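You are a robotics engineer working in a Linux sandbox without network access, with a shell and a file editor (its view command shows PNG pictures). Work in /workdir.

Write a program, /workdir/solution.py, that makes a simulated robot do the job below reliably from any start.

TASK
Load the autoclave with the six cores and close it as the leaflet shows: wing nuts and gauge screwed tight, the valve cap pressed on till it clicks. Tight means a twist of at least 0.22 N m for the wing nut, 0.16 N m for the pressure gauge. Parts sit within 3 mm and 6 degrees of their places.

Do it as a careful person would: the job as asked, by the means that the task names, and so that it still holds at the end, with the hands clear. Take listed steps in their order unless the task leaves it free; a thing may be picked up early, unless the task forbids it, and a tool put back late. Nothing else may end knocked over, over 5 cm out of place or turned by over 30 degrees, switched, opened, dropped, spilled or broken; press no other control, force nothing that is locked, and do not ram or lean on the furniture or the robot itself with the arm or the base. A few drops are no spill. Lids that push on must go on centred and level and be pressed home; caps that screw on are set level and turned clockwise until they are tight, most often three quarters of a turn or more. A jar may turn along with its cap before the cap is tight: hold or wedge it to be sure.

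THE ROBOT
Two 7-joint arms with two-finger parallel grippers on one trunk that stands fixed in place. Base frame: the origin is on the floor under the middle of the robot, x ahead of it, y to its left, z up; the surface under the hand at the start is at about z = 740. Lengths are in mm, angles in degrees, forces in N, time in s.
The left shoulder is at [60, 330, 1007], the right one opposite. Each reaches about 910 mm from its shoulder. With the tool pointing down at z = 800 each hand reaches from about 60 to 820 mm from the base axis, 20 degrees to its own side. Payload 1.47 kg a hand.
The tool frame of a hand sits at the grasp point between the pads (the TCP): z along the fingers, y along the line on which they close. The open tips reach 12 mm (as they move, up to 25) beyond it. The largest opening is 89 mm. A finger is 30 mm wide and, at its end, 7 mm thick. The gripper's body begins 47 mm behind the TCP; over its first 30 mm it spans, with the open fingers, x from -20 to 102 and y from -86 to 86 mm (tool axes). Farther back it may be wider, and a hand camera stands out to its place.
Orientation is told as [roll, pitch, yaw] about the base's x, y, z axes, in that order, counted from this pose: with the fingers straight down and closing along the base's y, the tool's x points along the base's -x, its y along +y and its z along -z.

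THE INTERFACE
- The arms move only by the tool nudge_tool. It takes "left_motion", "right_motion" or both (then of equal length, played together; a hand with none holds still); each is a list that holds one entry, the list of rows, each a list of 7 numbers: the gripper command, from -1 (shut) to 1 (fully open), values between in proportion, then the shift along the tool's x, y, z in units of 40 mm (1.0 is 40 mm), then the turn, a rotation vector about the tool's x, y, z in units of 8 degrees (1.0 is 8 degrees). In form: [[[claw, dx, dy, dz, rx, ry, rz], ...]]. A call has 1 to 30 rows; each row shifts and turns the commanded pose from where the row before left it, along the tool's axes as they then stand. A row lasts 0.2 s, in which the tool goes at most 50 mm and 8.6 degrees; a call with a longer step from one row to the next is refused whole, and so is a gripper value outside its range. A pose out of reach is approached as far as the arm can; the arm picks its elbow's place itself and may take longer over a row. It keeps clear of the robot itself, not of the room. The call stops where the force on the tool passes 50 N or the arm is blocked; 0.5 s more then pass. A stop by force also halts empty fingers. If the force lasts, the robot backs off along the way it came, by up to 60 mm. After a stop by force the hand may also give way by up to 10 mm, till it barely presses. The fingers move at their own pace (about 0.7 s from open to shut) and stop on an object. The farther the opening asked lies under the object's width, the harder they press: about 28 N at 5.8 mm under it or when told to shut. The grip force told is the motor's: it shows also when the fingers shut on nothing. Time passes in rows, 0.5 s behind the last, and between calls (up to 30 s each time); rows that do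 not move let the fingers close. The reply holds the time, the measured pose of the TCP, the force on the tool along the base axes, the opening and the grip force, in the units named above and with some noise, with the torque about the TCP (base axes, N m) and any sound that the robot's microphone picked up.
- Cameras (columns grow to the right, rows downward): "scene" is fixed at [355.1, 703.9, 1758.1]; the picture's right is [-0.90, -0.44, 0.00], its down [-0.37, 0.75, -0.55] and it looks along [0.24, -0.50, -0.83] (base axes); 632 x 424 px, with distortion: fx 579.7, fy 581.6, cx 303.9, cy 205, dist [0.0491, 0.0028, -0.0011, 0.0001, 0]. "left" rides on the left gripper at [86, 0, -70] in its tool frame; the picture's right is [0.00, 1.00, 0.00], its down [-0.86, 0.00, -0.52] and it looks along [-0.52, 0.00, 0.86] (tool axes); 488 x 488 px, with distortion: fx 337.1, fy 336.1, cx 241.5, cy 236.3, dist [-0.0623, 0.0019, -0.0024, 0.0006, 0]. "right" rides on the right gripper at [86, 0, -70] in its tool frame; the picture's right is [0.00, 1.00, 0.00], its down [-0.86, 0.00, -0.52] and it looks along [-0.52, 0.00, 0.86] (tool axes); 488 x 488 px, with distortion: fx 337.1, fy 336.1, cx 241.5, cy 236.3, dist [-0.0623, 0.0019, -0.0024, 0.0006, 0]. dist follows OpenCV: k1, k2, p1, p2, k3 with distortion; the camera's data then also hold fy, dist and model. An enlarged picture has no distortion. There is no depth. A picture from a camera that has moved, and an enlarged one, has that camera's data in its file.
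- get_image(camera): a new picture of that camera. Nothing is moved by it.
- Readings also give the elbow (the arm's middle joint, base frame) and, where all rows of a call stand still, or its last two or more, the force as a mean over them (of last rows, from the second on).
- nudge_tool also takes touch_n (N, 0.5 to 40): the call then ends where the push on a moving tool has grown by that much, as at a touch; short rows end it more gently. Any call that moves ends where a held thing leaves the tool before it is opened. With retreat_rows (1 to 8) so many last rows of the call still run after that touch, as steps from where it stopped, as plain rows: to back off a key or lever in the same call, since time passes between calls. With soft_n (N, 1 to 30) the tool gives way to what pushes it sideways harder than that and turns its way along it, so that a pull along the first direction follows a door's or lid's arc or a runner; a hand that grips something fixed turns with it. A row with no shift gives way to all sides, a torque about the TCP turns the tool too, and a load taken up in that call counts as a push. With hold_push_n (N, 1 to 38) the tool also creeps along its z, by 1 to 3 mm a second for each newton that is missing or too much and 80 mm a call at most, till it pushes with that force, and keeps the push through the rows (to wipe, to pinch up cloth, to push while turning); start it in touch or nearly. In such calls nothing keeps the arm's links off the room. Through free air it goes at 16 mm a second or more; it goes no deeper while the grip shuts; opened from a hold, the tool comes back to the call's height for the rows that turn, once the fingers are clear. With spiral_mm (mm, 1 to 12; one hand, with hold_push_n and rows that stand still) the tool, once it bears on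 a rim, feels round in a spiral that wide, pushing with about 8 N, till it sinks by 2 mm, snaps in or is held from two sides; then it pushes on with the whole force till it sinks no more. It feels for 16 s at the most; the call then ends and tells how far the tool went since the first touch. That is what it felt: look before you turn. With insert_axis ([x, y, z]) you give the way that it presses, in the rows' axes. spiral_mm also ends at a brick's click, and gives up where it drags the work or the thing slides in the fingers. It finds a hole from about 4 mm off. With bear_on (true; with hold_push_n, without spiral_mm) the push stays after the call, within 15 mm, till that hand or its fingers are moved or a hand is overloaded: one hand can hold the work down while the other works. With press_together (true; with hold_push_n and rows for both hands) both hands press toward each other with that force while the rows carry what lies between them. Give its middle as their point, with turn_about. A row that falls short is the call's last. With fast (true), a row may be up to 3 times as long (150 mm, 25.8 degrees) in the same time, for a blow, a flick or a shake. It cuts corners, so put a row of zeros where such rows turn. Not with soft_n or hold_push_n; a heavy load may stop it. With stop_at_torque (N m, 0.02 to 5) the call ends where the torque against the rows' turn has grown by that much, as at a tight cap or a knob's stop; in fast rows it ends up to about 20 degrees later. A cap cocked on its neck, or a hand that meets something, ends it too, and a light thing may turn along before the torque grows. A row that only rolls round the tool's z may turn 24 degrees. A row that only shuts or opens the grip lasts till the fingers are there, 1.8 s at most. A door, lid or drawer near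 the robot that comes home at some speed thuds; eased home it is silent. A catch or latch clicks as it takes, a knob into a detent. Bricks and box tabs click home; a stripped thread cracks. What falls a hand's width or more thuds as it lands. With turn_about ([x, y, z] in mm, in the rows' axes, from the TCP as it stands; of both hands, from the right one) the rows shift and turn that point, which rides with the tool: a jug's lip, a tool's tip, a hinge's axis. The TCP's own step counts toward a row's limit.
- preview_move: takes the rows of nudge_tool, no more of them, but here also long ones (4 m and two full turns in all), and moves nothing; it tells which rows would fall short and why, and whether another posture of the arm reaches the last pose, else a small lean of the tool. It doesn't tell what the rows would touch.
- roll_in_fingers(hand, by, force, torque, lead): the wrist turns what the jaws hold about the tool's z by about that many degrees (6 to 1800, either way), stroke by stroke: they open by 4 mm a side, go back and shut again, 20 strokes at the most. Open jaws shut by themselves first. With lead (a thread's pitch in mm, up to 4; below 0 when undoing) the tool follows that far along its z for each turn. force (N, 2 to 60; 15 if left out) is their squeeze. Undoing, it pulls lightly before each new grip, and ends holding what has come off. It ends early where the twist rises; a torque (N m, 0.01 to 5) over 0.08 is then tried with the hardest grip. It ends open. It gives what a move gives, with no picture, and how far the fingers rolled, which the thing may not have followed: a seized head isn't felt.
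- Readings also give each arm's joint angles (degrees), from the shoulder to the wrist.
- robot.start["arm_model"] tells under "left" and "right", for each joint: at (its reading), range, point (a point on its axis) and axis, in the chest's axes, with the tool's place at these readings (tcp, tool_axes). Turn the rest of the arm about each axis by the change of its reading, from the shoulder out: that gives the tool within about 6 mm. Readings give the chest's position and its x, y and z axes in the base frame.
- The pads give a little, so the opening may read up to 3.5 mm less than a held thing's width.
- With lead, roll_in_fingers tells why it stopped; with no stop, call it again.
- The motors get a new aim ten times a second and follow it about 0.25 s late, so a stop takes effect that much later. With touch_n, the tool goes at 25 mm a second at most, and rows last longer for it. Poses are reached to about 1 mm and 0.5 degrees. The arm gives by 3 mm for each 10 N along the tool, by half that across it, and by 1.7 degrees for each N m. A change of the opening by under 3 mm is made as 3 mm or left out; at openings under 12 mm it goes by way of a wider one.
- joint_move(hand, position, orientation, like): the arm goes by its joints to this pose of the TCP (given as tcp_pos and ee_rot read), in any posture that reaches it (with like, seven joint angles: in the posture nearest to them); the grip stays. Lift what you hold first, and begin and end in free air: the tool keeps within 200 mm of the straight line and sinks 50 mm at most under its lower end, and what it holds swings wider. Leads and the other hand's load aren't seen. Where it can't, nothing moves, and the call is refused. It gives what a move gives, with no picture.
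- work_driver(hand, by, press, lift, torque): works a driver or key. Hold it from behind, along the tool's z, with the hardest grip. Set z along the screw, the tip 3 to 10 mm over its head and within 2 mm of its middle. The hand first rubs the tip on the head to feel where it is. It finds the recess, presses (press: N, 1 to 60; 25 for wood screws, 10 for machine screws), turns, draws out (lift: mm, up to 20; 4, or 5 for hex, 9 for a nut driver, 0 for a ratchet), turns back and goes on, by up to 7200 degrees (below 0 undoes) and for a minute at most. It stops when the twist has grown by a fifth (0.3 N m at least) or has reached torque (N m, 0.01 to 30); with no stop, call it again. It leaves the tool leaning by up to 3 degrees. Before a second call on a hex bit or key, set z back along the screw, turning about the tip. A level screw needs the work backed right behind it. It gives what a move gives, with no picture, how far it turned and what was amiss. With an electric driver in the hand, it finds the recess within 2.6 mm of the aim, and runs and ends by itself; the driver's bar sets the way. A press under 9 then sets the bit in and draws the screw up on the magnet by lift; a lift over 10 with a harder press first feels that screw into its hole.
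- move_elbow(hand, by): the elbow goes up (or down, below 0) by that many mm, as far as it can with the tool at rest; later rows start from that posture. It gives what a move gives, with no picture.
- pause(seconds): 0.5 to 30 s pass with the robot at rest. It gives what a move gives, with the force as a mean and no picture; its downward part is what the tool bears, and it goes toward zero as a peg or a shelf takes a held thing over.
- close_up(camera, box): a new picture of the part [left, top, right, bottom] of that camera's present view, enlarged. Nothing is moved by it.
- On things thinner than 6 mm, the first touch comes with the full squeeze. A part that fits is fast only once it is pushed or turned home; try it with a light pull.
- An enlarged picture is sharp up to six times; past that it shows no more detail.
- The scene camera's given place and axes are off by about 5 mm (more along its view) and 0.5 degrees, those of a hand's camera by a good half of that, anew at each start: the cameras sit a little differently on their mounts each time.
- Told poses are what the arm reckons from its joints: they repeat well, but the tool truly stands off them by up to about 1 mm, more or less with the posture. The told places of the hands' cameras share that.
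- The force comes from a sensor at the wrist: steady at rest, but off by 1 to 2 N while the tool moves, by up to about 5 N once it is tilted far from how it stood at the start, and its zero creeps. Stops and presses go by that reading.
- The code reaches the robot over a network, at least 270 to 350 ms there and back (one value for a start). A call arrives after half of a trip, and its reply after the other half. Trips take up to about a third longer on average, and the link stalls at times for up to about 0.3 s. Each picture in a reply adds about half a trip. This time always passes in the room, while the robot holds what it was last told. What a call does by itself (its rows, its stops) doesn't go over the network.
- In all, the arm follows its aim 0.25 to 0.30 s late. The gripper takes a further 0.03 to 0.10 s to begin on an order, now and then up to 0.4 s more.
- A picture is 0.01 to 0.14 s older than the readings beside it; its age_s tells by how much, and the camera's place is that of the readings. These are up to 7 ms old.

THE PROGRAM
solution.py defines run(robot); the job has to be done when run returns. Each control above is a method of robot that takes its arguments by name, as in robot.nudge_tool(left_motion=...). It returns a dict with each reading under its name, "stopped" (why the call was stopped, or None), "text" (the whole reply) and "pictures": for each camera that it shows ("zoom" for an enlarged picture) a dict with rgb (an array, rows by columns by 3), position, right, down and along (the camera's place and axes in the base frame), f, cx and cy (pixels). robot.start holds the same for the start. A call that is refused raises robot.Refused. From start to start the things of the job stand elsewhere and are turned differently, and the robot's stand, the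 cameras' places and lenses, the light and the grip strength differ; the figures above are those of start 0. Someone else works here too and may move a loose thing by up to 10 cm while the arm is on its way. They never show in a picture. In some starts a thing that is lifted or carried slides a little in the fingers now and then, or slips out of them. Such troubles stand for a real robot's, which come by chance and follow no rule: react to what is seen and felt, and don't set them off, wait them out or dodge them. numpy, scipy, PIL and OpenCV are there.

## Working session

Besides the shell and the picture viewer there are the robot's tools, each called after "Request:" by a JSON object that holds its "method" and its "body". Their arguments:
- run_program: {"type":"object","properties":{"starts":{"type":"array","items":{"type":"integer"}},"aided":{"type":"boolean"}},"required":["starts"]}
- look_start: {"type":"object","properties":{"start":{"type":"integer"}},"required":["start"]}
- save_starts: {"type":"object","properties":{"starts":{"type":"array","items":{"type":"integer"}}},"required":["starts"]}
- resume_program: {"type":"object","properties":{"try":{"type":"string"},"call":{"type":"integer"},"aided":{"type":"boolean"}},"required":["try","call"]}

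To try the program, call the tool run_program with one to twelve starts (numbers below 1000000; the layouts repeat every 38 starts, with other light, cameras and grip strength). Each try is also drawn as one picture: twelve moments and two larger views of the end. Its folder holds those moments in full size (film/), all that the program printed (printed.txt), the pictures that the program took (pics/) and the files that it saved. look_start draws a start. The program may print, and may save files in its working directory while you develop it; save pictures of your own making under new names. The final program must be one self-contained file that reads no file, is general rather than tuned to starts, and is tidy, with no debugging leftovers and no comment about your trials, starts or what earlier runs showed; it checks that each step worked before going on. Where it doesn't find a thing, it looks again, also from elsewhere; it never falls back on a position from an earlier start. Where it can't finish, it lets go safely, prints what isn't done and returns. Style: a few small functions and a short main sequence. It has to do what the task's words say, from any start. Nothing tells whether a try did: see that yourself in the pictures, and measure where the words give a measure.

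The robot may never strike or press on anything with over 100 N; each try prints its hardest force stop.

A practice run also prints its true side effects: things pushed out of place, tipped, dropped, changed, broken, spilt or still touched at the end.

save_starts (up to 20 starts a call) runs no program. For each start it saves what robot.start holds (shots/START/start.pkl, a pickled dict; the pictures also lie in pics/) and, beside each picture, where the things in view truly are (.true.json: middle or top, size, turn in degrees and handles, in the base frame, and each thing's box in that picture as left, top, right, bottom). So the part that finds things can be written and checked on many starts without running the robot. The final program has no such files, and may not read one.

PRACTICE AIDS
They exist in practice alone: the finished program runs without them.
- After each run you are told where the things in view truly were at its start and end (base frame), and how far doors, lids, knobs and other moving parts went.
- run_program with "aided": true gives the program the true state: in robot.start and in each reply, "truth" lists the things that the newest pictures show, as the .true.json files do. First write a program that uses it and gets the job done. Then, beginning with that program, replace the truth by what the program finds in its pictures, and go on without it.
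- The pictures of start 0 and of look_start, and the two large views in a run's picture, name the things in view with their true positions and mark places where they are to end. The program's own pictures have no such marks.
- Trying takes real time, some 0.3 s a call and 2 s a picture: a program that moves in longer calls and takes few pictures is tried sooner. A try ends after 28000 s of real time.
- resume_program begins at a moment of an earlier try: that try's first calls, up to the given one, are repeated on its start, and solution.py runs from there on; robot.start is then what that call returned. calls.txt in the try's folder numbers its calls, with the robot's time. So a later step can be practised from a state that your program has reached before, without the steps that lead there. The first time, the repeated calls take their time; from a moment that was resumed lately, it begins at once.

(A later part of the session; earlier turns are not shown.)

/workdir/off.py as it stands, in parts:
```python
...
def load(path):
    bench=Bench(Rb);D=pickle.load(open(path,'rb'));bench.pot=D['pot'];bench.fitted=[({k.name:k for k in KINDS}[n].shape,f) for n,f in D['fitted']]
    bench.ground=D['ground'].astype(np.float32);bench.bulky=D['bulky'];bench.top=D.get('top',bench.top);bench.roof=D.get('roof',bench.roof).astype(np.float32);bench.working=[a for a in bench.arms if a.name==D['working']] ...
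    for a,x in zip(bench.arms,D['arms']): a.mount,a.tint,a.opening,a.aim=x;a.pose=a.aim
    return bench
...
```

Request:
{"method": "run_program", "body": {"starts": [267,271,275,279,283,287,291,295,299,303]}}

```text
start 267: the program ran to its end; ended at 3161 s after 1408 calls; force stops 0; side effects: none; picture: runs/067_start267/film.png
truly, at the start (base frame, mm): lower carrier middle [513.0, -72.0, 779.0], turned -64.0 degrees; core shelf middle [790.0, 388.0, 754.0], turned 73.0 degrees; concrete core middle [724.0, 296.0, 752.0], turned 102.0 degrees; concrete core middle [475.0, 164.0, 752.0], turned -15.0 degrees; concrete core middle [591.0, 284.0, 752.0], turned 55.0 degrees; concrete core middle [582.0, 144.0, 752.0], turned 179.0 degrees; concrete core middle [772.0, -18.0, 752.0], turned -72.0 degrees; concrete core middle [667.0, 85.0, 752.0], turned -161.0 degrees; red seal middle [747.0, 185.0, 744.0], turned 82.0 degrees; autoclave lid middle [810.0, -171.0, 760.0], turned -160.0 degrees; thick washer middle [467.0, -190.0, 757.0], turned -82.0 degrees; thick washer middle [474.0, -239.0, 757.0], turned -82.0 degrees; thick washer middle [481.0, -289.0, 757.0], turned -82.0 degrees; thick washer middle [488.0, -338.0, 757.0], turned -82.0 degrees; wing nut middle [501.0, 108.0, 748.0], turned 121.0 degrees; wing nut middle [595.0, -240.0, 748.0], turned -99.0 degrees
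truly, at the end (base frame, mm): lower carrier middle [648.0, -40.0, 799.0], turned 30.0 degrees; core shelf middle [648.0, -40.0, 808.0], turned 31.0 degrees; concrete core middle [633.0, -64.0, 776.0], turned -45.0 degrees; concrete core middle [676.0, -41.0, 776.0], turned -39.0 degrees; concrete core middle [634.0, -66.0, 810.0], turned 91.0 degrees; concrete core middle [676.0, -41.0, 810.0], turned 151.0 degrees; concrete core middle [634.0, -17.0, 776.0], turned -123.0 degrees; red seal middle [647.0, -40.0, 844.0], turned 129.0 degrees; autoclave lid middle [647.0, -40.0, 868.0], turned -90.0 degrees; thick washer middle [602.0, -88.0, 856.0], turned 57.0 degrees; thick washer middle [694.0, -87.0, 856.0], turned -175.0 degrees; thick washer middle [601.0, 7.0, 856.0], turned -62.0 degrees; thick washer middle [695.0, 7.0, 856.0], turned 104.0 degrees; wing nut middle [601.0, 7.0, 870.0], turned 77.0 degrees; wing nut middle [601.0, -87.0, 870.0], turned -9.0 degrees; wing nut middle [695.0, -87.0, 870.0], turned -155.0 degrees
The wing nut is tight at 0.41 N m.
The wing nut is tight at 0.48 N m.
The wing nut is tight at 0.43 N m.
The wing nut is tight at 0.46 N m.
The gauge is tight at 0.51 N m.
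The autoclave is loaded and closed.

start 271: the program ran to its end; ended at 2809 s after 1289 calls; force stops 0; side effects: none; picture: runs/067_start271/film.png
truly, at the start (base frame, mm): lower carrier middle [642.0, 22.0, 779.0], turned -82.0 degrees; core shelf middle [412.0, 106.0, 754.0], turned 8.0 degrees; concrete core middle [358.0, 221.0, 752.0], turned 43.0 degrees; concrete core middle [609.0, 196.0, 752.0], turned 106.0 degrees; concrete core middle [300.0, -37.0, 752.0], turned -55.0 degrees; concrete core middle [307.0, 61.0, 752.0], turned -38.0 degrees; concrete core middle [452.0, 355.0, 752.0], turned 21.0 degrees; concrete core middle [557.0, 135.0, 752.0], turned -129.0 degrees; red seal middle [636.0, 346.0, 744.0], turned 72.0 degrees; autoclave lid middle [556.0, -285.0, 760.0], turned -147.0 degrees; thick washer middle [336.0, -215.0, 757.0], turned -101.0 degrees; thick washer middle [327.0, -265.0, 757.0], turned -101.0 degrees; thick washer middle [318.0, -314.0, 757.0], turned -101.0 degrees; thick washer middle [308.0, -363.0, 757.0], turned -101.0 degrees; wing nut middle [296.0, -130.0, 748.0], turned 92.0 degrees; wing nut middle [678.0, -335.0, 748.0], turned 82.0 degrees
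truly, at the end (base frame, mm): lower carrier middle [498.0, -90.0, 799.0], turned 30.0 degrees; core shelf middle [498.0, -90.0, 808.0], turned 30.0 degrees; concrete core middle [484.0, -115.0, 776.0], turned 60.0 degrees; concrete core middle [484.0, -66.0, 776.0], turned 169.0 degrees; concrete core middle [485.0, -114.0, 810.0], turned 150.0 degrees; concrete core middle [484.0, -66.0, 810.0], turned 57.0 degrees; concrete core middle [526.0, -91.0, 810.0], turned -89.0 degrees; concrete core middle [526.0, -90.0, 776.0], turned 20.0 degrees; red seal middle [498.0, -91.0, 844.0], turned 30.0 degrees; autoclave lid middle [498.0, -89.0, 868.0], turned -90.0 degrees; thick washer middle [545.0, -136.0, 856.0], turned -73.0 degrees; thick washer middle [451.0, -43.0, 856.0], turned 23.0 degrees; thick washer middle [544.0, -43.0, 856.0], turned -91.0 degrees; thick washer middle [451.0, -137.0, 856.0], turned 141.0 degrees; wing nut middle [545.0, -43.0, 870.0], turned -36.0 degrees; wing nut middle [451.0, -43.0, 870.0], turned 38.0 degrees
The wing nut is tight at 0.42 N m.
The wing nut is tight at 0.43 N m.
The wing nut is tight at 0.41 N m.
The wing nut is tight at 0.40 N m.
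The gauge is tight at 0.51 N m.
The autoclave is loaded and closed.

start 275: the program ran to its end; ended at 3206 s after 1497 calls; force stops 0; side effects: none; picture: runs/067_start275/film.png
truly, at the start (base frame, mm): lower carrier middle [436.0, 203.0, 779.0], turned 179.0 degrees; core shelf middle [321.0, -5.0, 754.0], turned 164.0 degrees; concrete core middle [584.0, 223.0, 752.0], turned 48.0 degrees; concrete core middle [446.0, 351.0, 752.0], turned -87.0 degrees; concrete core middle [288.0, 115.0, 752.0], turned -85.0 degrees; concrete core middle [467.0, 298.0, 752.0], turned 38.0 degrees; concrete core middle [326.0, 346.0, 752.0], turned -58.0 degrees; concrete core middle [343.0, 117.0, 752.0], turned 100.0 degrees; red seal middle [627.0, 332.0, 744.0], turned 176.0 degrees; autoclave lid middle [640.0, -187.0, 760.0], turned -72.0 degrees; thick washer middle [345.0, -165.0, 757.0], turned -90.0 degrees; thick washer middle [345.0, -215.0, 757.0], turned -90.0 degrees; thick washer middle [345.0, -265.0, 757.0], turned -90.0 degrees; thick washer middle [345.0, -315.0, 757.0], turned -90.0 degrees; wing nut middle [288.0, -267.0, 748.0], turned 47.0 degrees; wing nut middle [444.0, -293.0, 748.0], turned 98.0 degrees
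truly, at the end (base frame, mm): lower carrier middle [499.0, 11.0, 799.0], turned -90.0 degrees; core shelf middle [499.0, 11.0, 808.0], turned -89.0 degrees; concrete core middle [486.0, -14.0, 776.0], turned -172.0 degrees; concrete core middle [526.0, 11.0, 810.0], turned 170.0 degrees; concrete core middle [528.0, 11.0, 776.0], turned 68.0 degrees; concrete core middle [486.0, -13.0, 810.0], turned 26.0 degrees; concrete core middle [484.0, 36.0, 810.0], turned 94.0 degrees; concrete core middle [485.0, 34.0, 776.0], turned 71.0 degrees; red seal middle [497.0, 9.0, 844.0], turned 127.0 degrees; autoclave lid middle [498.0, 10.0, 868.0], turned -90.0 degrees; thick washer middle [545.0, -36.0, 856.0], turned -41.0 degrees; thick washer middle [451.0, 56.0, 856.0], turned -15.0 degrees; thick washer middle [544.0, 57.0, 856.0], turned -66.0 degrees; thick washer middle [452.0, -37.0, 856.0], turned 127.0 degrees; wing nut middle [451.0, -37.0, 870.0], turned -26.0 degrees; wing nut middle [451.0, 57.0, 869.0], turned -93.0 degrees
The wing nut is tight at 0.51 N m.
The wing nut is tight at 0.69 N m.
The wing nut is tight at 0.43 N m.
The wing nut is tight at 0.43 N m.
The gauge is tight at 0.51 N m.
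The autoclave is loaded and closed.

start 279: the program ran to its end; ended at 3296 s after 1503 calls; force stops 0; side effects: none; picture: runs/067_start279/film.png
truly, at the start (base frame, mm): lower carrier middle [420.0, -36.0, 779.0], turned 26.0 degrees; core shelf middle [608.0, 176.0, 754.0], turned 98.0 degrees; concrete core middle [506.0, 245.0, 752.0], turned -43.0 degrees; concrete core middle [521.0, 322.0, 752.0], turned 34.0 degrees; concrete core middle [599.0, 328.0, 752.0], turned -81.0 degrees; concrete core middle [496.0, 184.0, 752.0], turned 92.0 degrees; concrete core middle [454.0, 286.0, 752.0], turned 10.0 degrees; concrete core middle [455.0, 111.0, 752.0], turned 42.0 degrees; red seal middle [748.0, 207.0, 744.0], turned -10.0 degrees; autoclave lid middle [755.0, -247.0, 760.0], turned 2.0 degrees; thick washer middle [460.0, -219.0, 757.0], turned -85.0 degrees; thick washer middle [465.0, -269.0, 757.0], turned -85.0 degrees; thick washer middle [469.0, -319.0, 757.0], turned -85.0 degrees; thick washer middle [474.0, -368.0, 757.0], turned -85.0 degrees; wing nut middle [537.0, -166.0, 748.0], turned 53.0 degrees; wing nut middle [526.0, -434.0, 748.0], turned -176.0 degrees
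truly, at the end (base frame, mm): lower carrier middle [597.0, -41.0, 799.0], turned 150.0 degrees; core shelf middle [598.0, -42.0, 808.0], turned -90.0 degrees; concrete core middle [625.0, -42.0, 810.0], turned -64.0 degrees; concrete core middle [584.0, -17.0, 810.0], turned -126.0 degrees; concrete core middle [584.0, -65.0, 776.0], turned 52.0 degrees; concrete core middle [582.0, -17.0, 776.0], turned 166.0 degrees; concrete core middle [583.0, -66.0, 810.0], turned 32.0 degrees; concrete core middle [627.0, -41.0, 776.0], turned -60.0 degrees; red seal middle [597.0, -39.0, 844.0], turned 30.0 degrees; autoclave lid middle [597.0, -40.0, 868.0], turned -90.0 degrees; thick washer middle [552.0, -88.0, 856.0], turned 135.0 degrees; thick washer middle [551.0, 6.0, 856.0], turned 45.0 degrees; thick washer middle [644.0, 7.0, 856.0], turned -106.0 degrees; thick washer middle [645.0, -87.0, 856.0], turned -97.0 degrees; wing nut middle [645.0, 7.0, 870.0], turned 119.0 degrees; wing nut middle [551.0, -87.0, 870.0], turned 125.0 degrees
The wing nut is tight at 0.40 N m.
The wing nut is tight at 0.46 N m.
The wing nut is tight at 0.41 N m.
The wing nut is tight at 0.44 N m.
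The gauge is tight at 0.56 N m.
The autoclave is loaded and closed.

start 283: the program ran to its end; ended at 3655 s after 1719 calls; force stops 0; side effects: none; picture: runs/067_start283/film.png
truly, at the start (base frame, mm): lower carrier middle [743.0, 12.0, 779.0], turned 0.0 degrees; core shelf middle [372.0, -52.0, 754.0], turned -45.0 degrees; concrete core middle [614.0, 487.0, 752.0], turned -127.0 degrees; concrete core middle [362.0, 340.0, 752.0], turned 166.0 degrees; concrete core middle [631.0, 161.0, 752.0], turned -150.0 degrees; concrete core middle [411.0, 489.0, 752.0], turned 97.0 degrees; concrete core middle [416.0, 160.0, 752.0], turned -145.0 degrees; concrete core middle [546.0, 458.0, 752.0], turned -94.0 degrees; red seal middle [516.0, 247.0, 744.0], turned 97.0 degrees; autoclave lid middle [641.0, -181.0, 760.0], turned 81.0 degrees; thick washer middle [395.0, -165.0, 757.0], turned -90.0 degrees; thick washer middle [395.0, -215.0, 757.0], turned -90.0 degrees; thick washer middle [395.0, -265.0, 757.0], turned -90.0 degrees; thick washer middle [395.0, -315.0, 757.0], turned -90.0 degrees; wing nut middle [492.0, -409.0, 748.0], turned -148.0 degrees; wing nut middle [708.0, -413.0, 748.0], turned -143.0 degrees
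truly, at the end (base frame, mm): lower carrier middle [547.0, 10.0, 799.0], turned -90.0 degrees; core shelf middle [547.0, 10.0, 808.0], turned 151.0 degrees; concrete core middle [533.0, -14.0, 776.0], turned 11.0 degrees; concrete core middle [575.0, 9.0, 810.0], turned -84.0 degrees; concrete core middle [533.0, 35.0, 776.0], turned -55.0 degrees; concrete core middle [533.0, 34.0, 810.0], turned -41.0 degrees; concrete core middle [533.0, -15.0, 810.0], turned 61.0 degrees; red seal middle [548.0, 10.0, 844.0], turned -92.0 degrees; autoclave lid middle [548.0, 10.0, 868.0], turned -90.0 degrees; thick washer middle [595.0, -36.0, 856.0], turned -135.0 degrees; thick washer middle [502.0, -37.0, 856.0], turned 141.0 degrees; thick washer middle [501.0, 56.0, 856.0], turned -36.0 degrees; thick washer middle [594.0, 57.0, 856.0], turned -92.0 degrees; wing nut middle [501.0, 57.0, 869.0], turned 31.0 degrees; wing nut middle [595.0, -37.0, 869.0], turned 73.0 degrees; wing nut middle [501.0, -37.0, 870.0], turned -170.0 degrees
The wing nut is tight at 0.41 N m.
The wing nut is tight at 0.42 N m.
The wing nut is tight at 0.41 N m.
The wing nut is tight at 0.41 N m.
The gauge is tight at 0.51 N m.
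The autoclave is loaded and closed.

start 287: the program ran to its end; ended at 3253 s after 1524 calls; force stops 0; side effects: none; picture: runs/067_start287/film.png
truly, at the start (base frame, mm): lower carrier middle [740.0, 404.0, 779.0], turned -164.0 degrees; core shelf middle [534.0, 270.0, 754.0], turned 105.0 degrees; concrete core middle [446.0, 213.0, 752.0], turned 172.0 degrees; concrete core middle [544.0, 138.0, 752.0], turned -156.0 degrees; concrete core middle [465.0, 54.0, 752.0], turned 3.0 degrees; concrete core middle [389.0, 353.0, 752.0], turned 138.0 degrees; concrete core middle [635.0, 160.0, 752.0], turned -164.0 degrees; concrete core middle [402.0, 282.0, 752.0], turned 33.0 degrees; red seal middle [584.0, 507.0, 744.0], turned -111.0 degrees; autoclave lid middle [752.0, -197.0, 760.0], turned 156.0 degrees; thick washer middle [433.0, -154.0, 757.0], turned -81.0 degrees; thick washer middle [441.0, -203.0, 757.0], turned -81.0 degrees; thick washer middle [448.0, -252.0, 757.0], turned -81.0 degrees; thick washer middle [456.0, -302.0, 757.0], turned -81.0 degrees; wing nut middle [757.0, 37.0, 748.0], turned 33.0 degrees; wing nut middle [527.0, -393.0, 748.0], turned 113.0 degrees
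truly, at the end (base frame, mm): lower carrier middle [598.0, 9.0, 799.0], turned -90.0 degrees; core shelf middle [598.0, 9.0, 808.0], turned -91.0 degrees; concrete core middle [584.0, 34.0, 810.0], turned 96.0 degrees; concrete core middle [625.0, 9.0, 810.0], turned 103.0 degrees; concrete core middle [585.0, 33.0, 776.0], turned 148.0 degrees; concrete core middle [625.0, 9.0, 776.0], turned 172.0 degrees; concrete core middle [584.0, -16.0, 810.0], turned 66.0 degrees; red seal middle [598.0, 10.0, 844.0], turned 122.0 degrees; autoclave lid middle [597.0, 10.0, 868.0], turned -90.0 degrees; thick washer middle [645.0, -36.0, 856.0], turned -32.0 degrees; thick washer middle [551.0, 56.0, 856.0], turned 153.0 degrees; thick washer middle [644.0, 57.0, 856.0], turned 30.0 degrees; thick washer middle [551.0, -38.0, 856.0], turned -149.0 degrees; wing nut middle [645.0, 57.0, 869.0], turned 98.0 degrees; wing nut middle [645.0, -37.0, 869.0], turned 58.0 degrees; wing nut middle [551.0, -37.0, 870.0], turned 114.0 degrees
The wing nut is tight at 0.45 N m.
The wing nut is tight at 0.59 N m.
The wing nut is tight at 0.41 N m.
The wing nut is tight at 0.41 N m.
The gauge is tight at 0.50 N m.
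The autoclave is loaded and closed.

start 291: the program ran to its end; ended at 3015 s after 1397 calls; force stops 0; side effects: none; picture: runs/067_start291/film.png
truly, at the start (base frame, mm): lower carrier middle [628.0, 293.0, 779.0], turned -30.0 degrees; core shelf middle [457.0, 235.0, 754.0], turned 47.0 degrees; concrete core middle [390.0, 127.0, 752.0], turned -140.0 degrees; concrete core middle [466.0, 379.0, 752.0], turned -65.0 degrees; concrete core middle [384.0, 72.0, 752.0], turned 35.0 degrees; concrete core middle [738.0, 206.0, 752.0], turned 144.0 degrees; concrete core middle [347.0, 223.0, 752.0], turned 116.0 degrees; concrete core middle [372.0, 468.0, 752.0], turned 171.0 degrees; red seal middle [652.0, 435.0, 744.0], turned 92.0 degrees; autoclave lid middle [617.0, -200.0, 760.0], turned -92.0 degrees; thick washer middle [392.0, -139.0, 757.0], turned -92.0 degrees; thick washer middle [391.0, -189.0, 757.0], turned -92.0 degrees; thick washer middle [389.0, -239.0, 757.0], turned -92.0 degrees; thick washer middle [388.0, -289.0, 757.0], turned -92.0 degrees; wing nut middle [503.0, -137.0, 748.0], turned -177.0 degrees; wing nut middle [562.0, -370.0, 748.0], turned -63.0 degrees
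truly, at the end (base frame, mm): lower carrier middle [548.0, 59.0, 799.0], turned 150.0 degrees; core shelf middle [548.0, 59.0, 808.0], turned -91.0 degrees; concrete core middle [534.0, 83.0, 810.0], turned -134.0 degrees; concrete core middle [576.0, 57.0, 810.0], turned -172.0 degrees; concrete core middle [533.0, 34.0, 810.0], turned -7.0 degrees; concrete core middle [577.0, 60.0, 776.0], turned 115.0 degrees; concrete core middle [534.0, 82.0, 776.0], turned 126.0 degrees; concrete core middle [535.0, 34.0, 776.0], turned 148.0 degrees; red seal middle [549.0, 59.0, 844.0], turned 165.0 degrees; autoclave lid middle [549.0, 60.0, 868.0], turned -90.0 degrees; thick washer middle [502.0, 107.0, 856.0], turned -6.0 degrees; thick washer middle [595.0, 13.0, 856.0], turned 80.0 degrees; thick washer middle [502.0, 12.0, 856.0], turned 32.0 degrees; thick washer middle [594.0, 107.0, 856.0], turned 40.0 degrees; wing nut middle [595.0, 107.0, 870.0], turned -68.0 degrees; wing nut middle [501.0, 13.0, 870.0], turned -2.0 degrees
The wing nut is tight at 0.41 N m.
The wing nut is tight at 0.45 N m.
The wing nut is tight at 0.52 N m.
The wing nut is tight at 0.45 N m.
The gauge is tight at 0.49 N m.
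The autoclave is loaded and closed.

start 295: the program ran to its end; ended at 2077 s after 1031 calls; force stops 0; side effects: none; picture: runs/067_start295/film.png
truly, at the start (base frame, mm): lower carrier middle [549.0, 427.0, 779.0], turned 92.0 degrees; core shelf middle [511.0, 170.0, 754.0], turned 134.0 degrees; concrete core middle [399.0, 347.0, 752.0], turned -168.0 degrees; concrete core middle [518.0, 286.0, 752.0], turned -174.0 degrees; concrete core middle [403.0, 255.0, 752.0], turned 55.0 degrees; concrete core middle [456.0, 356.0, 752.0], turned 33.0 degrees; concrete core middle [423.0, -18.0, 752.0], turned 149.0 degrees; concrete core middle [607.0, 295.0, 752.0], turned 15.0 degrees; red seal middle [719.0, 310.0, 744.0], turned -75.0 degrees; autoclave lid middle [770.0, -162.0, 760.0], turned 124.0 degrees; thick washer middle [473.0, -181.0, 757.0], turned -90.0 degrees; thick washer middle [473.0, -231.0, 757.0], turned -90.0 degrees; thick washer middle [473.0, -281.0, 757.0], turned -90.0 degrees; thick washer middle [474.0, -331.0, 757.0], turned -90.0 degrees; wing nut middle [715.0, 25.0, 748.0], turned -170.0 degrees; wing nut middle [423.0, -107.0, 748.0], turned 123.0 degrees
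truly, at the end (base frame, mm): lower carrier middle [598.0, 9.0, 799.0], turned 150.0 degrees; core shelf middle [598.0, 9.0, 808.0], turned -91.0 degrees; concrete core middle [584.0, 34.0, 776.0], turned 99.0 degrees; concrete core middle [586.0, 33.0, 810.0], turned 25.0 degrees; concrete core middle [626.0, 9.0, 810.0], turned 169.0 degrees; concrete core middle [626.0, 10.0, 776.0], turned -75.0 degrees; concrete core middle [583.0, -16.0, 776.0], turned 7.0 degrees; concrete core middle [583.0, -16.0, 810.0], turned 50.0 degrees; red seal middle [597.0, 11.0, 844.0], turned -176.0 degrees; autoclave lid middle [598.0, 9.0, 868.0], turned -90.0 degrees; thick washer middle [644.0, 57.0, 856.0], turned -7.0 degrees; thick washer middle [552.0, 57.0, 856.0], turned -21.0 degrees; thick washer middle [551.0, -37.0, 856.0], turned 73.0 degrees; wing nut middle [715.0, 25.0, 748.0], turned -170.0 degrees; wing nut middle [423.0, -107.0, 748.0], turned 123.0 degrees; wing nut middle [393.0, -387.0, 748.0], turned 79.0 degrees
Not done: seal, lid and washers; wing nuts; gauge; valve cap (no loose washer is to be seen).

start 299: the program ran to its end; ended at 5248 s after 2249 calls; force stops 0; side effects: none; picture: runs/067_start299/film.png
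truly, at the start (base frame, mm): lower carrier middle [519.0, 254.0, 779.0], turned -100.0 degrees; core shelf middle [499.0, 439.0, 754.0], turned 24.0 degrees; concrete core middle [387.0, 317.0, 752.0], turned 7.0 degrees; concrete core middle [641.0, 318.0, 752.0], turned 110.0 degrees; concrete core middle [419.0, -23.0, 752.0], turned 146.0 degrees; concrete core middle [710.0, -8.0, 752.0], turned 118.0 degrees; concrete core middle [497.0, 117.0, 752.0], turned 179.0 degrees; concrete core middle [368.0, 111.0, 752.0], turned -14.0 degrees; red seal middle [668.0, 187.0, 744.0], turned -166.0 degrees; autoclave lid middle [576.0, -248.0, 760.0], turned -95.0 degrees; thick washer middle [403.0, -176.0, 757.0], turned -91.0 degrees; thick washer middle [402.0, -226.0, 757.0], turned -91.0 degrees; thick washer middle [402.0, -276.0, 757.0], turned -91.0 degrees; thick washer middle [401.0, -325.0, 757.0], turned -91.0 degrees; wing nut middle [524.0, -144.0, 748.0], turned -17.0 degrees; wing nut middle [334.0, -239.0, 748.0], turned 10.0 degrees
truly, at the end (base frame, mm): lower carrier middle [549.0, -39.0, 799.0], turned -90.0 degrees; core shelf middle [548.0, -39.0, 808.0], turned 31.0 degrees; concrete core middle [536.0, -64.0, 776.0], turned 141.0 degrees; concrete core middle [534.0, -14.0, 810.0], turned 19.0 degrees; concrete core middle [576.0, -39.0, 810.0], turned -33.0 degrees; concrete core middle [534.0, -64.0, 810.0], turned 88.0 degrees; concrete core middle [577.0, -40.0, 776.0], turned 146.0 degrees; concrete core middle [535.0, -16.0, 776.0], turned -77.0 degrees; red seal middle [547.0, -41.0, 844.0], turned 0.0 degrees; autoclave lid middle [547.0, -40.0, 868.0], turned -90.0 degrees; thick washer middle [500.0, 6.0, 856.0], turned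 -143.0 degrees; thick washer middle [502.0, -87.0, 856.0], turned 121.0 degrees; thick washer middle [594.0, 7.0, 856.0], turned -120.0 degrees; thick washer middle [594.0, -87.0, 856.0], turned 166.0 degrees; wing nut middle [595.0, -87.0, 870.0], turned -70.0 degrees; wing nut middle [501.0, -87.0, 870.0], turned 65.0 degrees
The wing nut is tight at 0.41 N m.
The wing nut is tight at 0.50 N m.
The wing nut is tight at 0.42 N m.
The wing nut is tight at 0.41 N m.
The gauge is tight at 0.56 N m.
The autoclave is loaded and closed.

start 303: the program ran to its end; ended at 2779 s after 1293 calls; force stops 0; side effects: none; picture: runs/067_start303/film.png
truly, at the start (base frame, mm): lower carrier middle [549.0, 464.0, 779.0], turned 48.0 degrees; core shelf middle [430.0, 106.0, 754.0], turned 117.0 degrees; concrete core middle [582.0, 295.0, 752.0], turned 105.0 degrees; concrete core middle [395.0, 274.0, 752.0], turned 152.0 degrees; concrete core middle [513.0, 308.0, 752.0], turned 143.0 degrees; concrete core middle [449.0, 393.0, 752.0], turned 93.0 degrees; concrete core middle [464.0, 238.0, 752.0], turned 86.0 degrees; concrete core middle [418.0, 327.0, 752.0], turned -27.0 degrees; red seal middle [711.0, 345.0, 744.0], turned 153.0 degrees; autoclave lid middle [680.0, -163.0, 760.0], turned 1.0 degrees; thick washer middle [483.0, -117.0, 757.0], turned -86.0 degrees; thick washer middle [487.0, -167.0, 757.0], turned -86.0 degrees; thick washer middle [490.0, -217.0, 757.0], turned -86.0 degrees; thick washer middle [494.0, -267.0, 757.0], turned -86.0 degrees; wing nut middle [390.0, -232.0, 748.0], turned -124.0 degrees; wing nut middle [788.0, -253.0, 748.0], turned -107.0 degrees
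truly, at the end (base frame, mm): lower carrier middle [597.0, 59.0, 799.0], turned 30.0 degrees; core shelf middle [596.0, 59.0, 808.0], turned 152.0 degrees; concrete core middle [583.0, 33.0, 810.0], turned 136.0 degrees; concrete core middle [624.0, 59.0, 810.0], turned 51.0 degrees; concrete core middle [581.0, 83.0, 810.0], turned 54.0 degrees; concrete core middle [626.0, 59.0, 776.0], turned -16.0 degrees; concrete core middle [584.0, 35.0, 776.0], turned -122.0 degrees; concrete core middle [582.0, 83.0, 776.0], turned -131.0 degrees; red seal middle [597.0, 60.0, 844.0], turned 126.0 degrees; autoclave lid middle [598.0, 60.0, 868.0], turned -90.0 degrees; thick washer middle [644.0, 107.0, 856.0], turned 84.0 degrees; thick washer middle [552.0, 13.0, 856.0], turned 167.0 degrees; thick washer middle [644.0, 13.0, 856.0], turned -74.0 degrees; thick washer middle [551.0, 107.0, 856.0], turned -133.0 degrees; wing nut middle [645.0, 107.0, 870.0], turned 110.0 degrees; wing nut middle [645.0, 13.0, 870.0], turned 163.0 degrees
The wing nut is tight at 0.45 N m.
The wing nut is tight at 0.42 N m.
The wing nut is tight at 0.44 N m.
The wing nut is tight at 0.41 N m.
The gauge is tight at 0.58 N m.
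The autoclave is loaded and closed.
```

```bash
cd /workdir; cat mont.py; fs=""; for s in 267 271 275 279 283 287 291 299 303; do f=$(ls runs/067_start$s/pics/*_zoom.png | sort -V | tail -1); fs="$fs $f"; done; echo $fs; python3 mont.py v/a.png 3 0.66 $fs; ls runs/067_start295; ls runs/067_start295/film; ls runs/067_start295/pics | grep png | tail -70
```

```text
import sys
from PIL import Image
def mont(files,out,cols=2,scale=1.0):
    ims=[Image.open(f).convert('RGB') for f in files]
    ims=[i.resize((int(i.width*scale),int(i.height*scale)),Image.LANCZOS) for i in ims]
    w=max(i.width for i in ims);h=max(i.height for i in ims)
    rows=(len(ims)+cols-1)//cols
    M=Image.new('RGB',(w*cols,h*rows))
    for k,i in enumerate(ims): M.paste(i,((k%cols)*w,(k//cols)*h))
    M.save(out)
if __name__=='__main__':
    mont(sys.argv[4:],sys.argv[1],int(sys.argv[2]),float(sys.argv[3]))
runs/067_start267/pics/1471_zoom.png runs/067_start271/pics/1352_zoom.png runs/067_start275/pics/1561_zoom.png runs/067_start279/pics/1569_zoom.png runs/067_start283/pics/1784_zoom.png runs/067_start287/pics/1587_zoom.png runs/067_start291/pics/1461_zoom.png runs/067_start299/pics/2323_zoom.png runs/067_start303/pics/1354_zoom.png
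calls.txt
film
film.png
pics
printed.txt
solution.py
00_0s.png
01_53s.png
02_101s.png
03_189s.png
04_309s.png
05_477s.png
06_711s.png
07_883s.png
08_1093s.png
09_1418s.png
10_1747s.png
11_2077s.png
750_zoom.png
754_zoom.png
763_zoom.png
764_zoom.png
770_zoom.png
771_zoom.png
776_zoom.png
777_zoom.png
791_zoom.png
792_zoom.png
795_zoom.png
796_zoom.png
800_zoom.png
805_zoom.png
808_zoom.png
811_zoom.png
816_zoom.png
819_zoom.png
822_zoom.png
825_zoom.png
831_zoom.png
836_zoom.png
839_zoom.png
842_zoom.png
848_zoom.png
852_zoom.png
855_zoom.png
858_zoom.png
861_zoom.png
864_zoom.png
868_zoom.png
871_zoom.png
874_zoom.png
877_zoom.png
881_zoom.png
884_zoom.png
887_zoom.png
890_zoom.png
894_zoom.png
897_zoom.png
900_zoom.png
905_zoom.png
908_zoom.png
911_zoom.png
914_zoom.png
917_zoom.png
920_zoom.png
924_zoom.png
927_zoom.png
930_zoom.png
933_zoom.png
936_zoom.png
939_zoom.png
942_zoom.png
946_zoom.png
949_zoom.png
952_zoom.png
955_zoom.png
958_zoom.png
962_zoom.png
965_zoom.png
970_zoom.png
973_zoom.png
976_zoom.png
981_zoom.png
984_zoom.png
987_zoom.png
992_zoom.png
996_zoom.png
999_zoom.png
```

View /workdir/runs/067_start295/film.png

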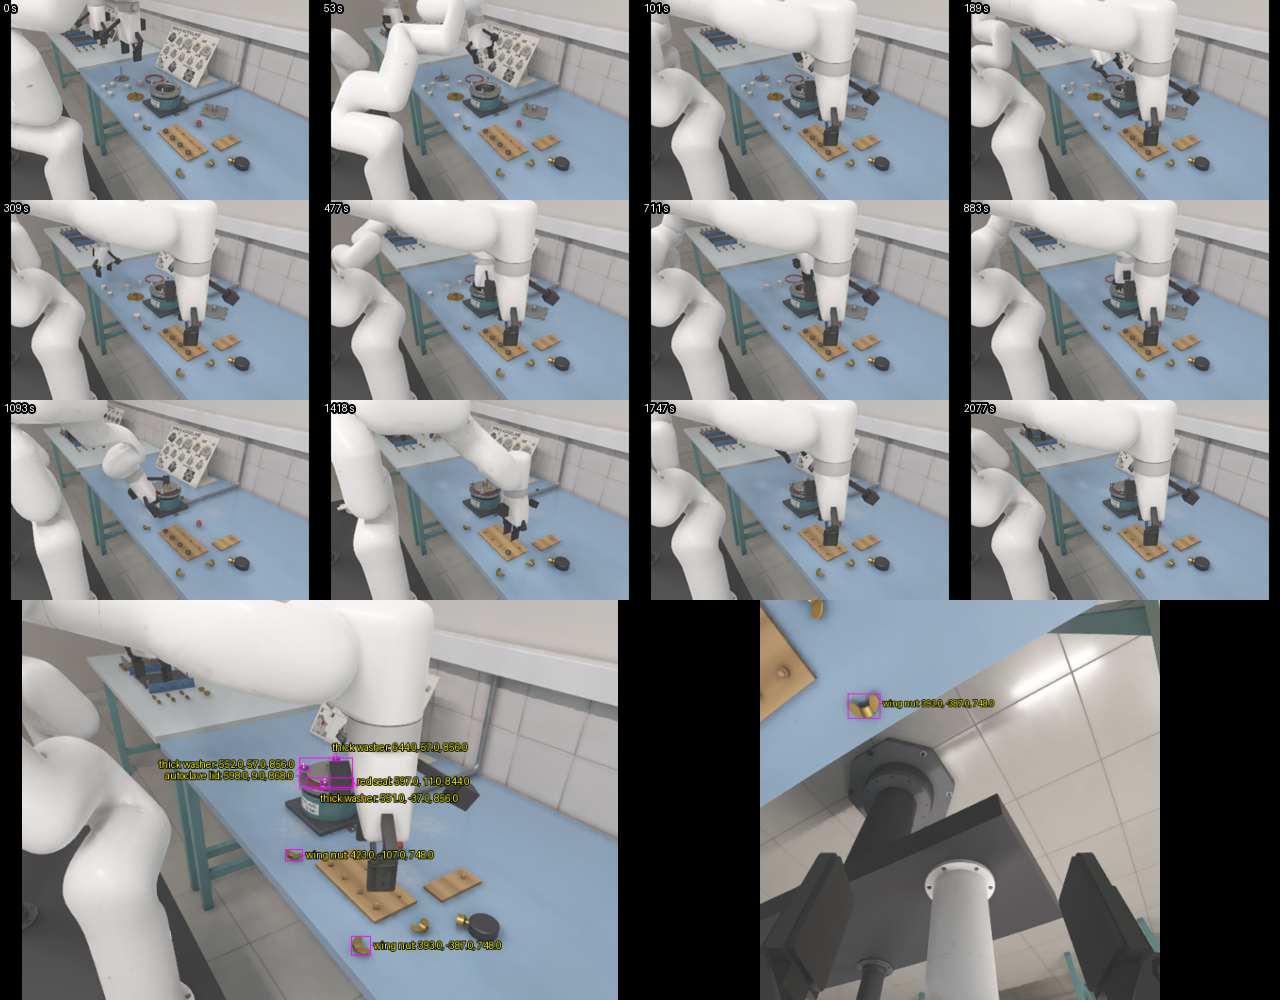

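View /workdir/v/a.png

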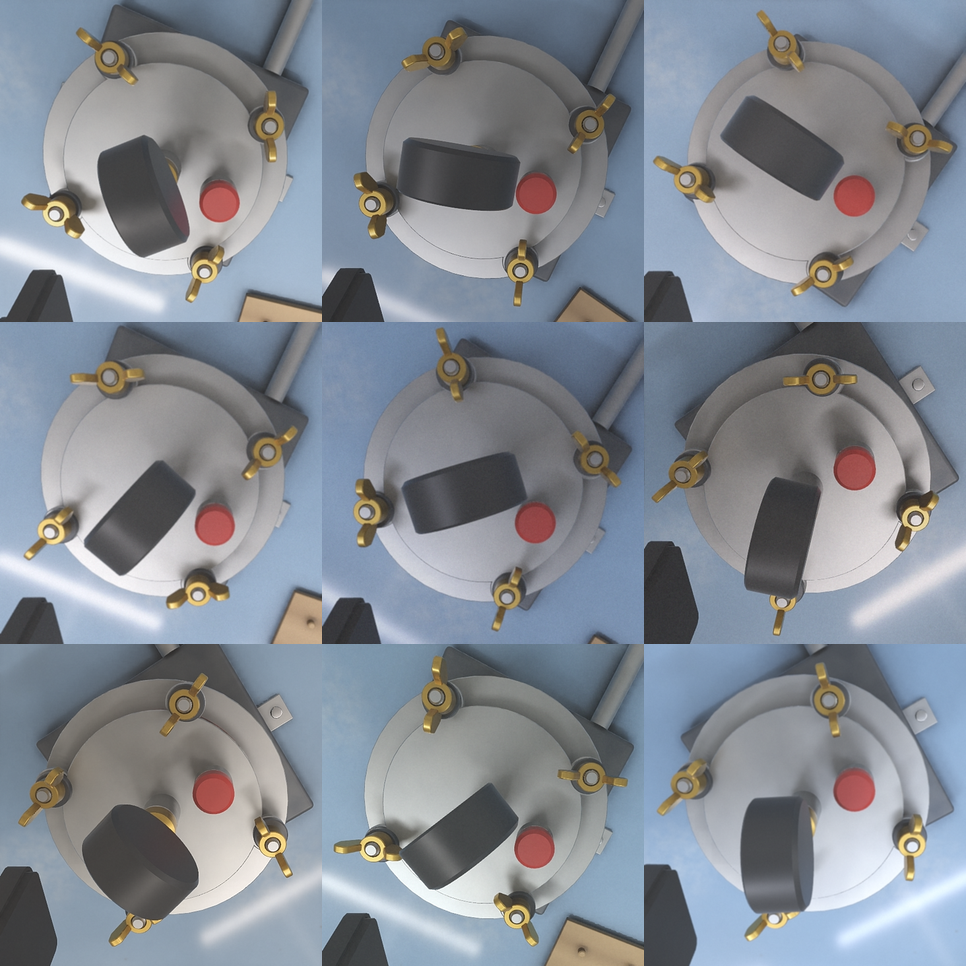

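```bash
cd /workdir; sed -n 700,860p runs/067_start295/calls.txt | cut -c1-150
```

```text
700 1439.7 s nudge_tool
701 1440.1 s close_up
702 1441.4 s close_up
703 1443.0 s nudge_tool
704 1444.2 s nudge_tool
705 1446.8 s nudge_tool
706 1448.0 s nudge_tool
707 1449.2 s nudge_tool
708 1449.7 s close_up
709 1450.9 s close_up
710 1452.4 s nudge_tool
711 1454.1 s nudge_tool
712 1455.2 s nudge_tool
713 1456.4 s nudge_tool
714 1456.9 s close_up
715 1458.0 s close_up
716 1459.6 s nudge_tool
717 1460.7 s nudge_tool
718 1462.3 s nudge_tool
719 1464.4 s nudge_tool
720 1465.7 s nudge_tool
721 1467.3 s nudge_tool
722 1468.7 s nudge_tool
723 1470.5 s nudge_tool
724 1472.7 s nudge_tool
725 1473.9 s nudge_tool
726 1481.5 s nudge_tool
727 1483.5 s nudge_tool
728 1484.7 s nudge_tool
729 1485.1 s close_up
730 1485.6 s close_up
731 1490.6 s nudge_tool
732 1491.8 s nudge_tool
733 1492.1 s close_up
734 1492.8 s close_up
735 1497.7 s nudge_tool
736 1498.9 s nudge_tool
737 1499.4 s close_up
738 1501.8 s nudge_tool
739 1504.7 s joint_move
740 1511.0 s nudge_tool
741 1512.2 s nudge_tool
742 1512.7 s close_up
743 1515.7 s nudge_tool
744 1516.8 s nudge_tool
745 1517.2 s close_up
746 1520.8 s nudge_tool
747 1522.0 s nudge_tool
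748 1522.3 s close_up
749 1528.4 s nudge_tool
750 1530.7 s joint_move
751 1535.7 s nudge_tool
752 1536.8 s nudge_tool
753 1537.2 s close_up
754 1544.5 s nudge_tool
755 1545.6 s nudge_tool
756 1546.1 s close_up
757 1549.6 s nudge_tool
758 1550.8 s nudge_tool
759 1551.2 s close_up
760 1562.0 s nudge_tool
761 1563.2 s nudge_tool
762 1563.7 s close_up
763 1566.2 s nudge_tool
764 1569.8 s joint_move
765 1575.5 s nudge_tool
766 1576.7 s nudge_tool
767 1577.0 s close_up
768 1580.2 s nudge_tool
769 1584.0 s joint_move
770 1588.5 s nudge_tool
771 1589.7 s nudge_tool
772 1590.2 s close_up
773 1592.8 s nudge_tool
774 1594.0 s nudge_tool
775 1594.4 s close_up
776 1598.8 s nudge_tool
777 1599.9 s nudge_tool
778 1600.3 s close_up
779 1602.3 s move_elbow
780 1603.7 s nudge_tool
781 1607.2 s joint_move
782 1612.5 s nudge_tool
783 1613.6 s nudge_tool
784 1614.1 s close_up
785 1618.3 s joint_move
786 1620.3 s joint_move
787 1621.5 s nudge_tool
788 1621.9 s close_up
789 1624.5 s joint_move
790 1625.8 s nudge_tool
791 1626.3 s close_up
792 1628.8 s joint_move
793 1630.0 s nudge_tool
794 1630.5 s close_up
795 1633.1 s joint_move
796 1634.2 s nudge_tool
797 1634.6 s close_up
798 1636.8 s joint_move
799 1638.0 s nudge_tool
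800 1638.5 s close_up
801 1641.2 s joint_move
802 1643.3 s joint_move
803 1644.4 s nudge_tool
804 1644.8 s close_up
805 1648.1 s joint_move
806 1650.0 s nudge_tool
807 1650.4 s close_up
808 1653.1 s joint_move
809 1654.3 s nudge_tool
810 1654.7 s close_up
811 1657.2 s joint_move
812 1658.3 s nudge_tool
813 1658.7 s close_up
814 1661.1 s joint_move
815 1662.3 s nudge_tool
816 1662.7 s close_up
817 1668.7 s nudge_tool
818 1669.9 s nudge_tool
819 1670.4 s close_up
820 1674.7 s nudge_tool
821 1675.9 s nudge_tool
822 1676.3 s close_up
823 1678.7 s nudge_tool
824 1679.8 s nudge_tool
825 1680.2 s close_up
826 1682.0 s move_elbow
827 1685.5 s nudge_tool
828 1686.6 s nudge_tool
829 1687.0 s close_up
830 1690.0 s nudge_tool
831 1691.2 s nudge_tool
832 1691.6 s close_up
833 1695.2 s nudge_tool
834 1696.3 s nudge_tool
835 1696.7 s close_up
836 1703.0 s nudge_tool
837 1705.1 s joint_move
838 1710.1 s nudge_tool
839 1711.3 s nudge_tool
840 1711.8 s close_up
841 1714.7 s nudge_tool
842 1715.8 s nudge_tool
843 1716.2 s close_up
844 1719.2 s nudge_tool
845 1720.4 s nudge_tool
846 1720.8 s close_up
847 1724.3 s nudge_tool
848 1725.6 s nudge_tool
849 1726.0 s close_up
850 1733.2 s nudge_tool
851 1734.4 s nudge_tool
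852 1734.8 s close_up
853 1739.5 s nudge_tool
854 1741.6 s nudge_tool
855 1742.0 s close_up
856 1745.6 s nudge_tool
857 1746.8 s nudge_tool
858 1747.2 s close_up
859 1751.6 s nudge_tool
860 1752.7 s nudge_tool
```

```bash
cd /workdir; ls runs/067_start295/pics | grep png | sort -V | awk -F_ '$1>=725 && $1<=825' | tr '\n' ' '; fs=$(ls runs/067_start295/pics/*.png | sort -V | awk -F'[/_]' '$(NF-1)>=735 && $(NF-1)<=812'); echo; echo $fs | wc -w; python3 mont.py v/a.png 5 0.55 $fs
```

```text
739_zoom.png 740_zoom.png 743_zoom.png 744_zoom.png 747_zoom.png 750_zoom.png 754_zoom.png 763_zoom.png 764_zoom.png 770_zoom.png 771_zoom.png 776_zoom.png 777_zoom.png 791_zoom.png 792_zoom.png 795_zoom.png 796_zoom.png 800_zoom.png 805_zoom.png 808_zoom.png 811_zoom.png 816_zoom.png 819_zoom.png 822_zoom.png 825_zoom.png 
21
```

View /workdir/v/a.png

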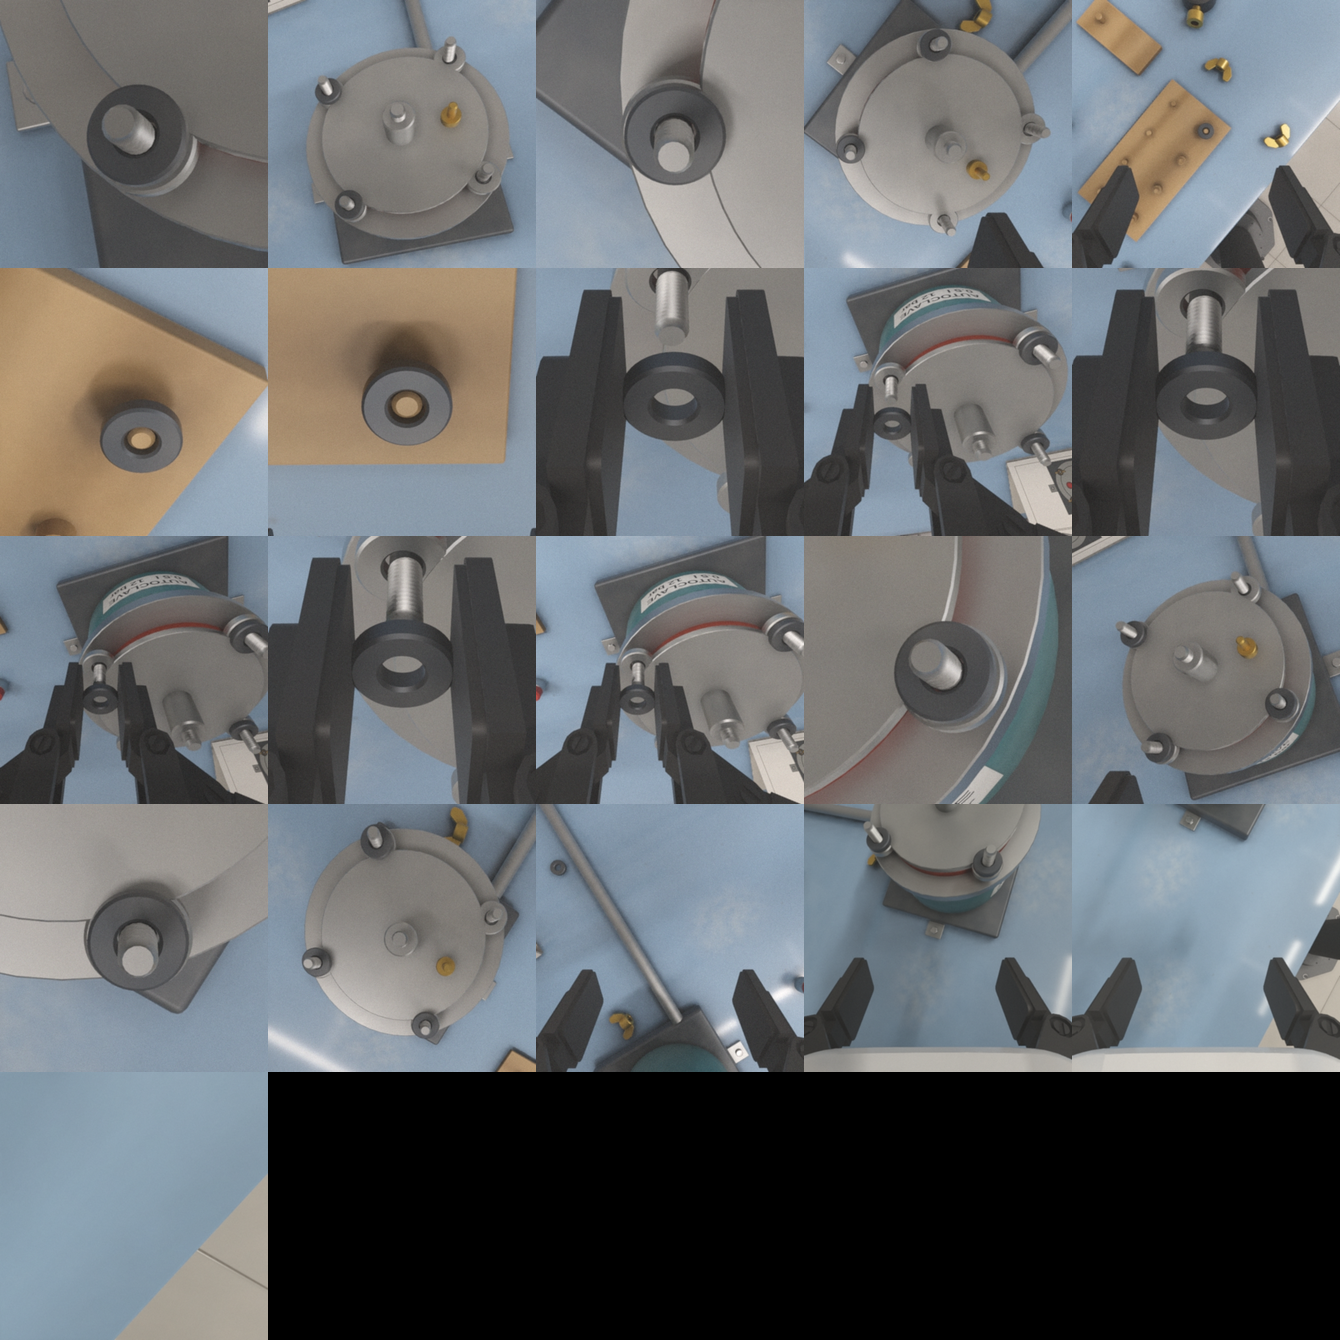

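```bash
cd /workdir; cat runs/067_start295/pics/800_zoom.json; echo; python3 - <<'E'
import json,numpy as np
from PIL import Image
j=json.load(open('runs/067_start295/pics/800_zoom.json'))
im=Image.open('runs/067_start295/pics/800_zoom.png'); print(im.size)
u,v=(558-536)/0.55,(867-804)/0.55
d=np.array(j['right'])*(u-j['cx'])/j['f']+np.array(j['down'])*(v-j['cy'])/j['f']+np.array(j['along'])
p=np.array(j['position']); q=p+d*(744-p[2])/d[2]; print(q, np.linalg.norm(q-[60,330,1007]), np.linalg.norm(q-[60,-330,1007]))
E
fs=$(ls runs/067_start295/pics/*.png | sort -V | awk -F'[/_]' '$(NF-1)>=630 && $(NF-1)<=738'); echo $fs | tr ' ' '\n' | xargs -n1 basename | tr '\n' ' '; python3 mont.py v/a.png 6 0.45 $fs
```

```text
{"position": [785.2, -88.1, 980.9], "right": [-0.5222, -0.8528, -0.0023], "down": [-0.8528, 0.5222, -0.0002], "along": [0.0014, 0.0019, -1.0], "f": 309.8, "cx": 241.7, "cy": 233.3, "age_s": 0.03}
(488, 488)
[943.76681091  -3.40396473 744.        ] 980.4952726858821 978.2012810878823
632_zoom.png 633_zoom.png 636_zoom.png 639_zoom.png 643_zoom.png 648_zoom.png 652_zoom.png 657_zoom.png 666_zoom.png 667_zoom.png 673_zoom.png 674_zoom.png 680_zoom.png 681_zoom.png 696_zoom.png 697_zoom.png 701_zoom.png 702_zoom.png 707_zoom.png 711_zoom.png 714_zoom.png 723_zoom.png 724_zoom.png 
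```

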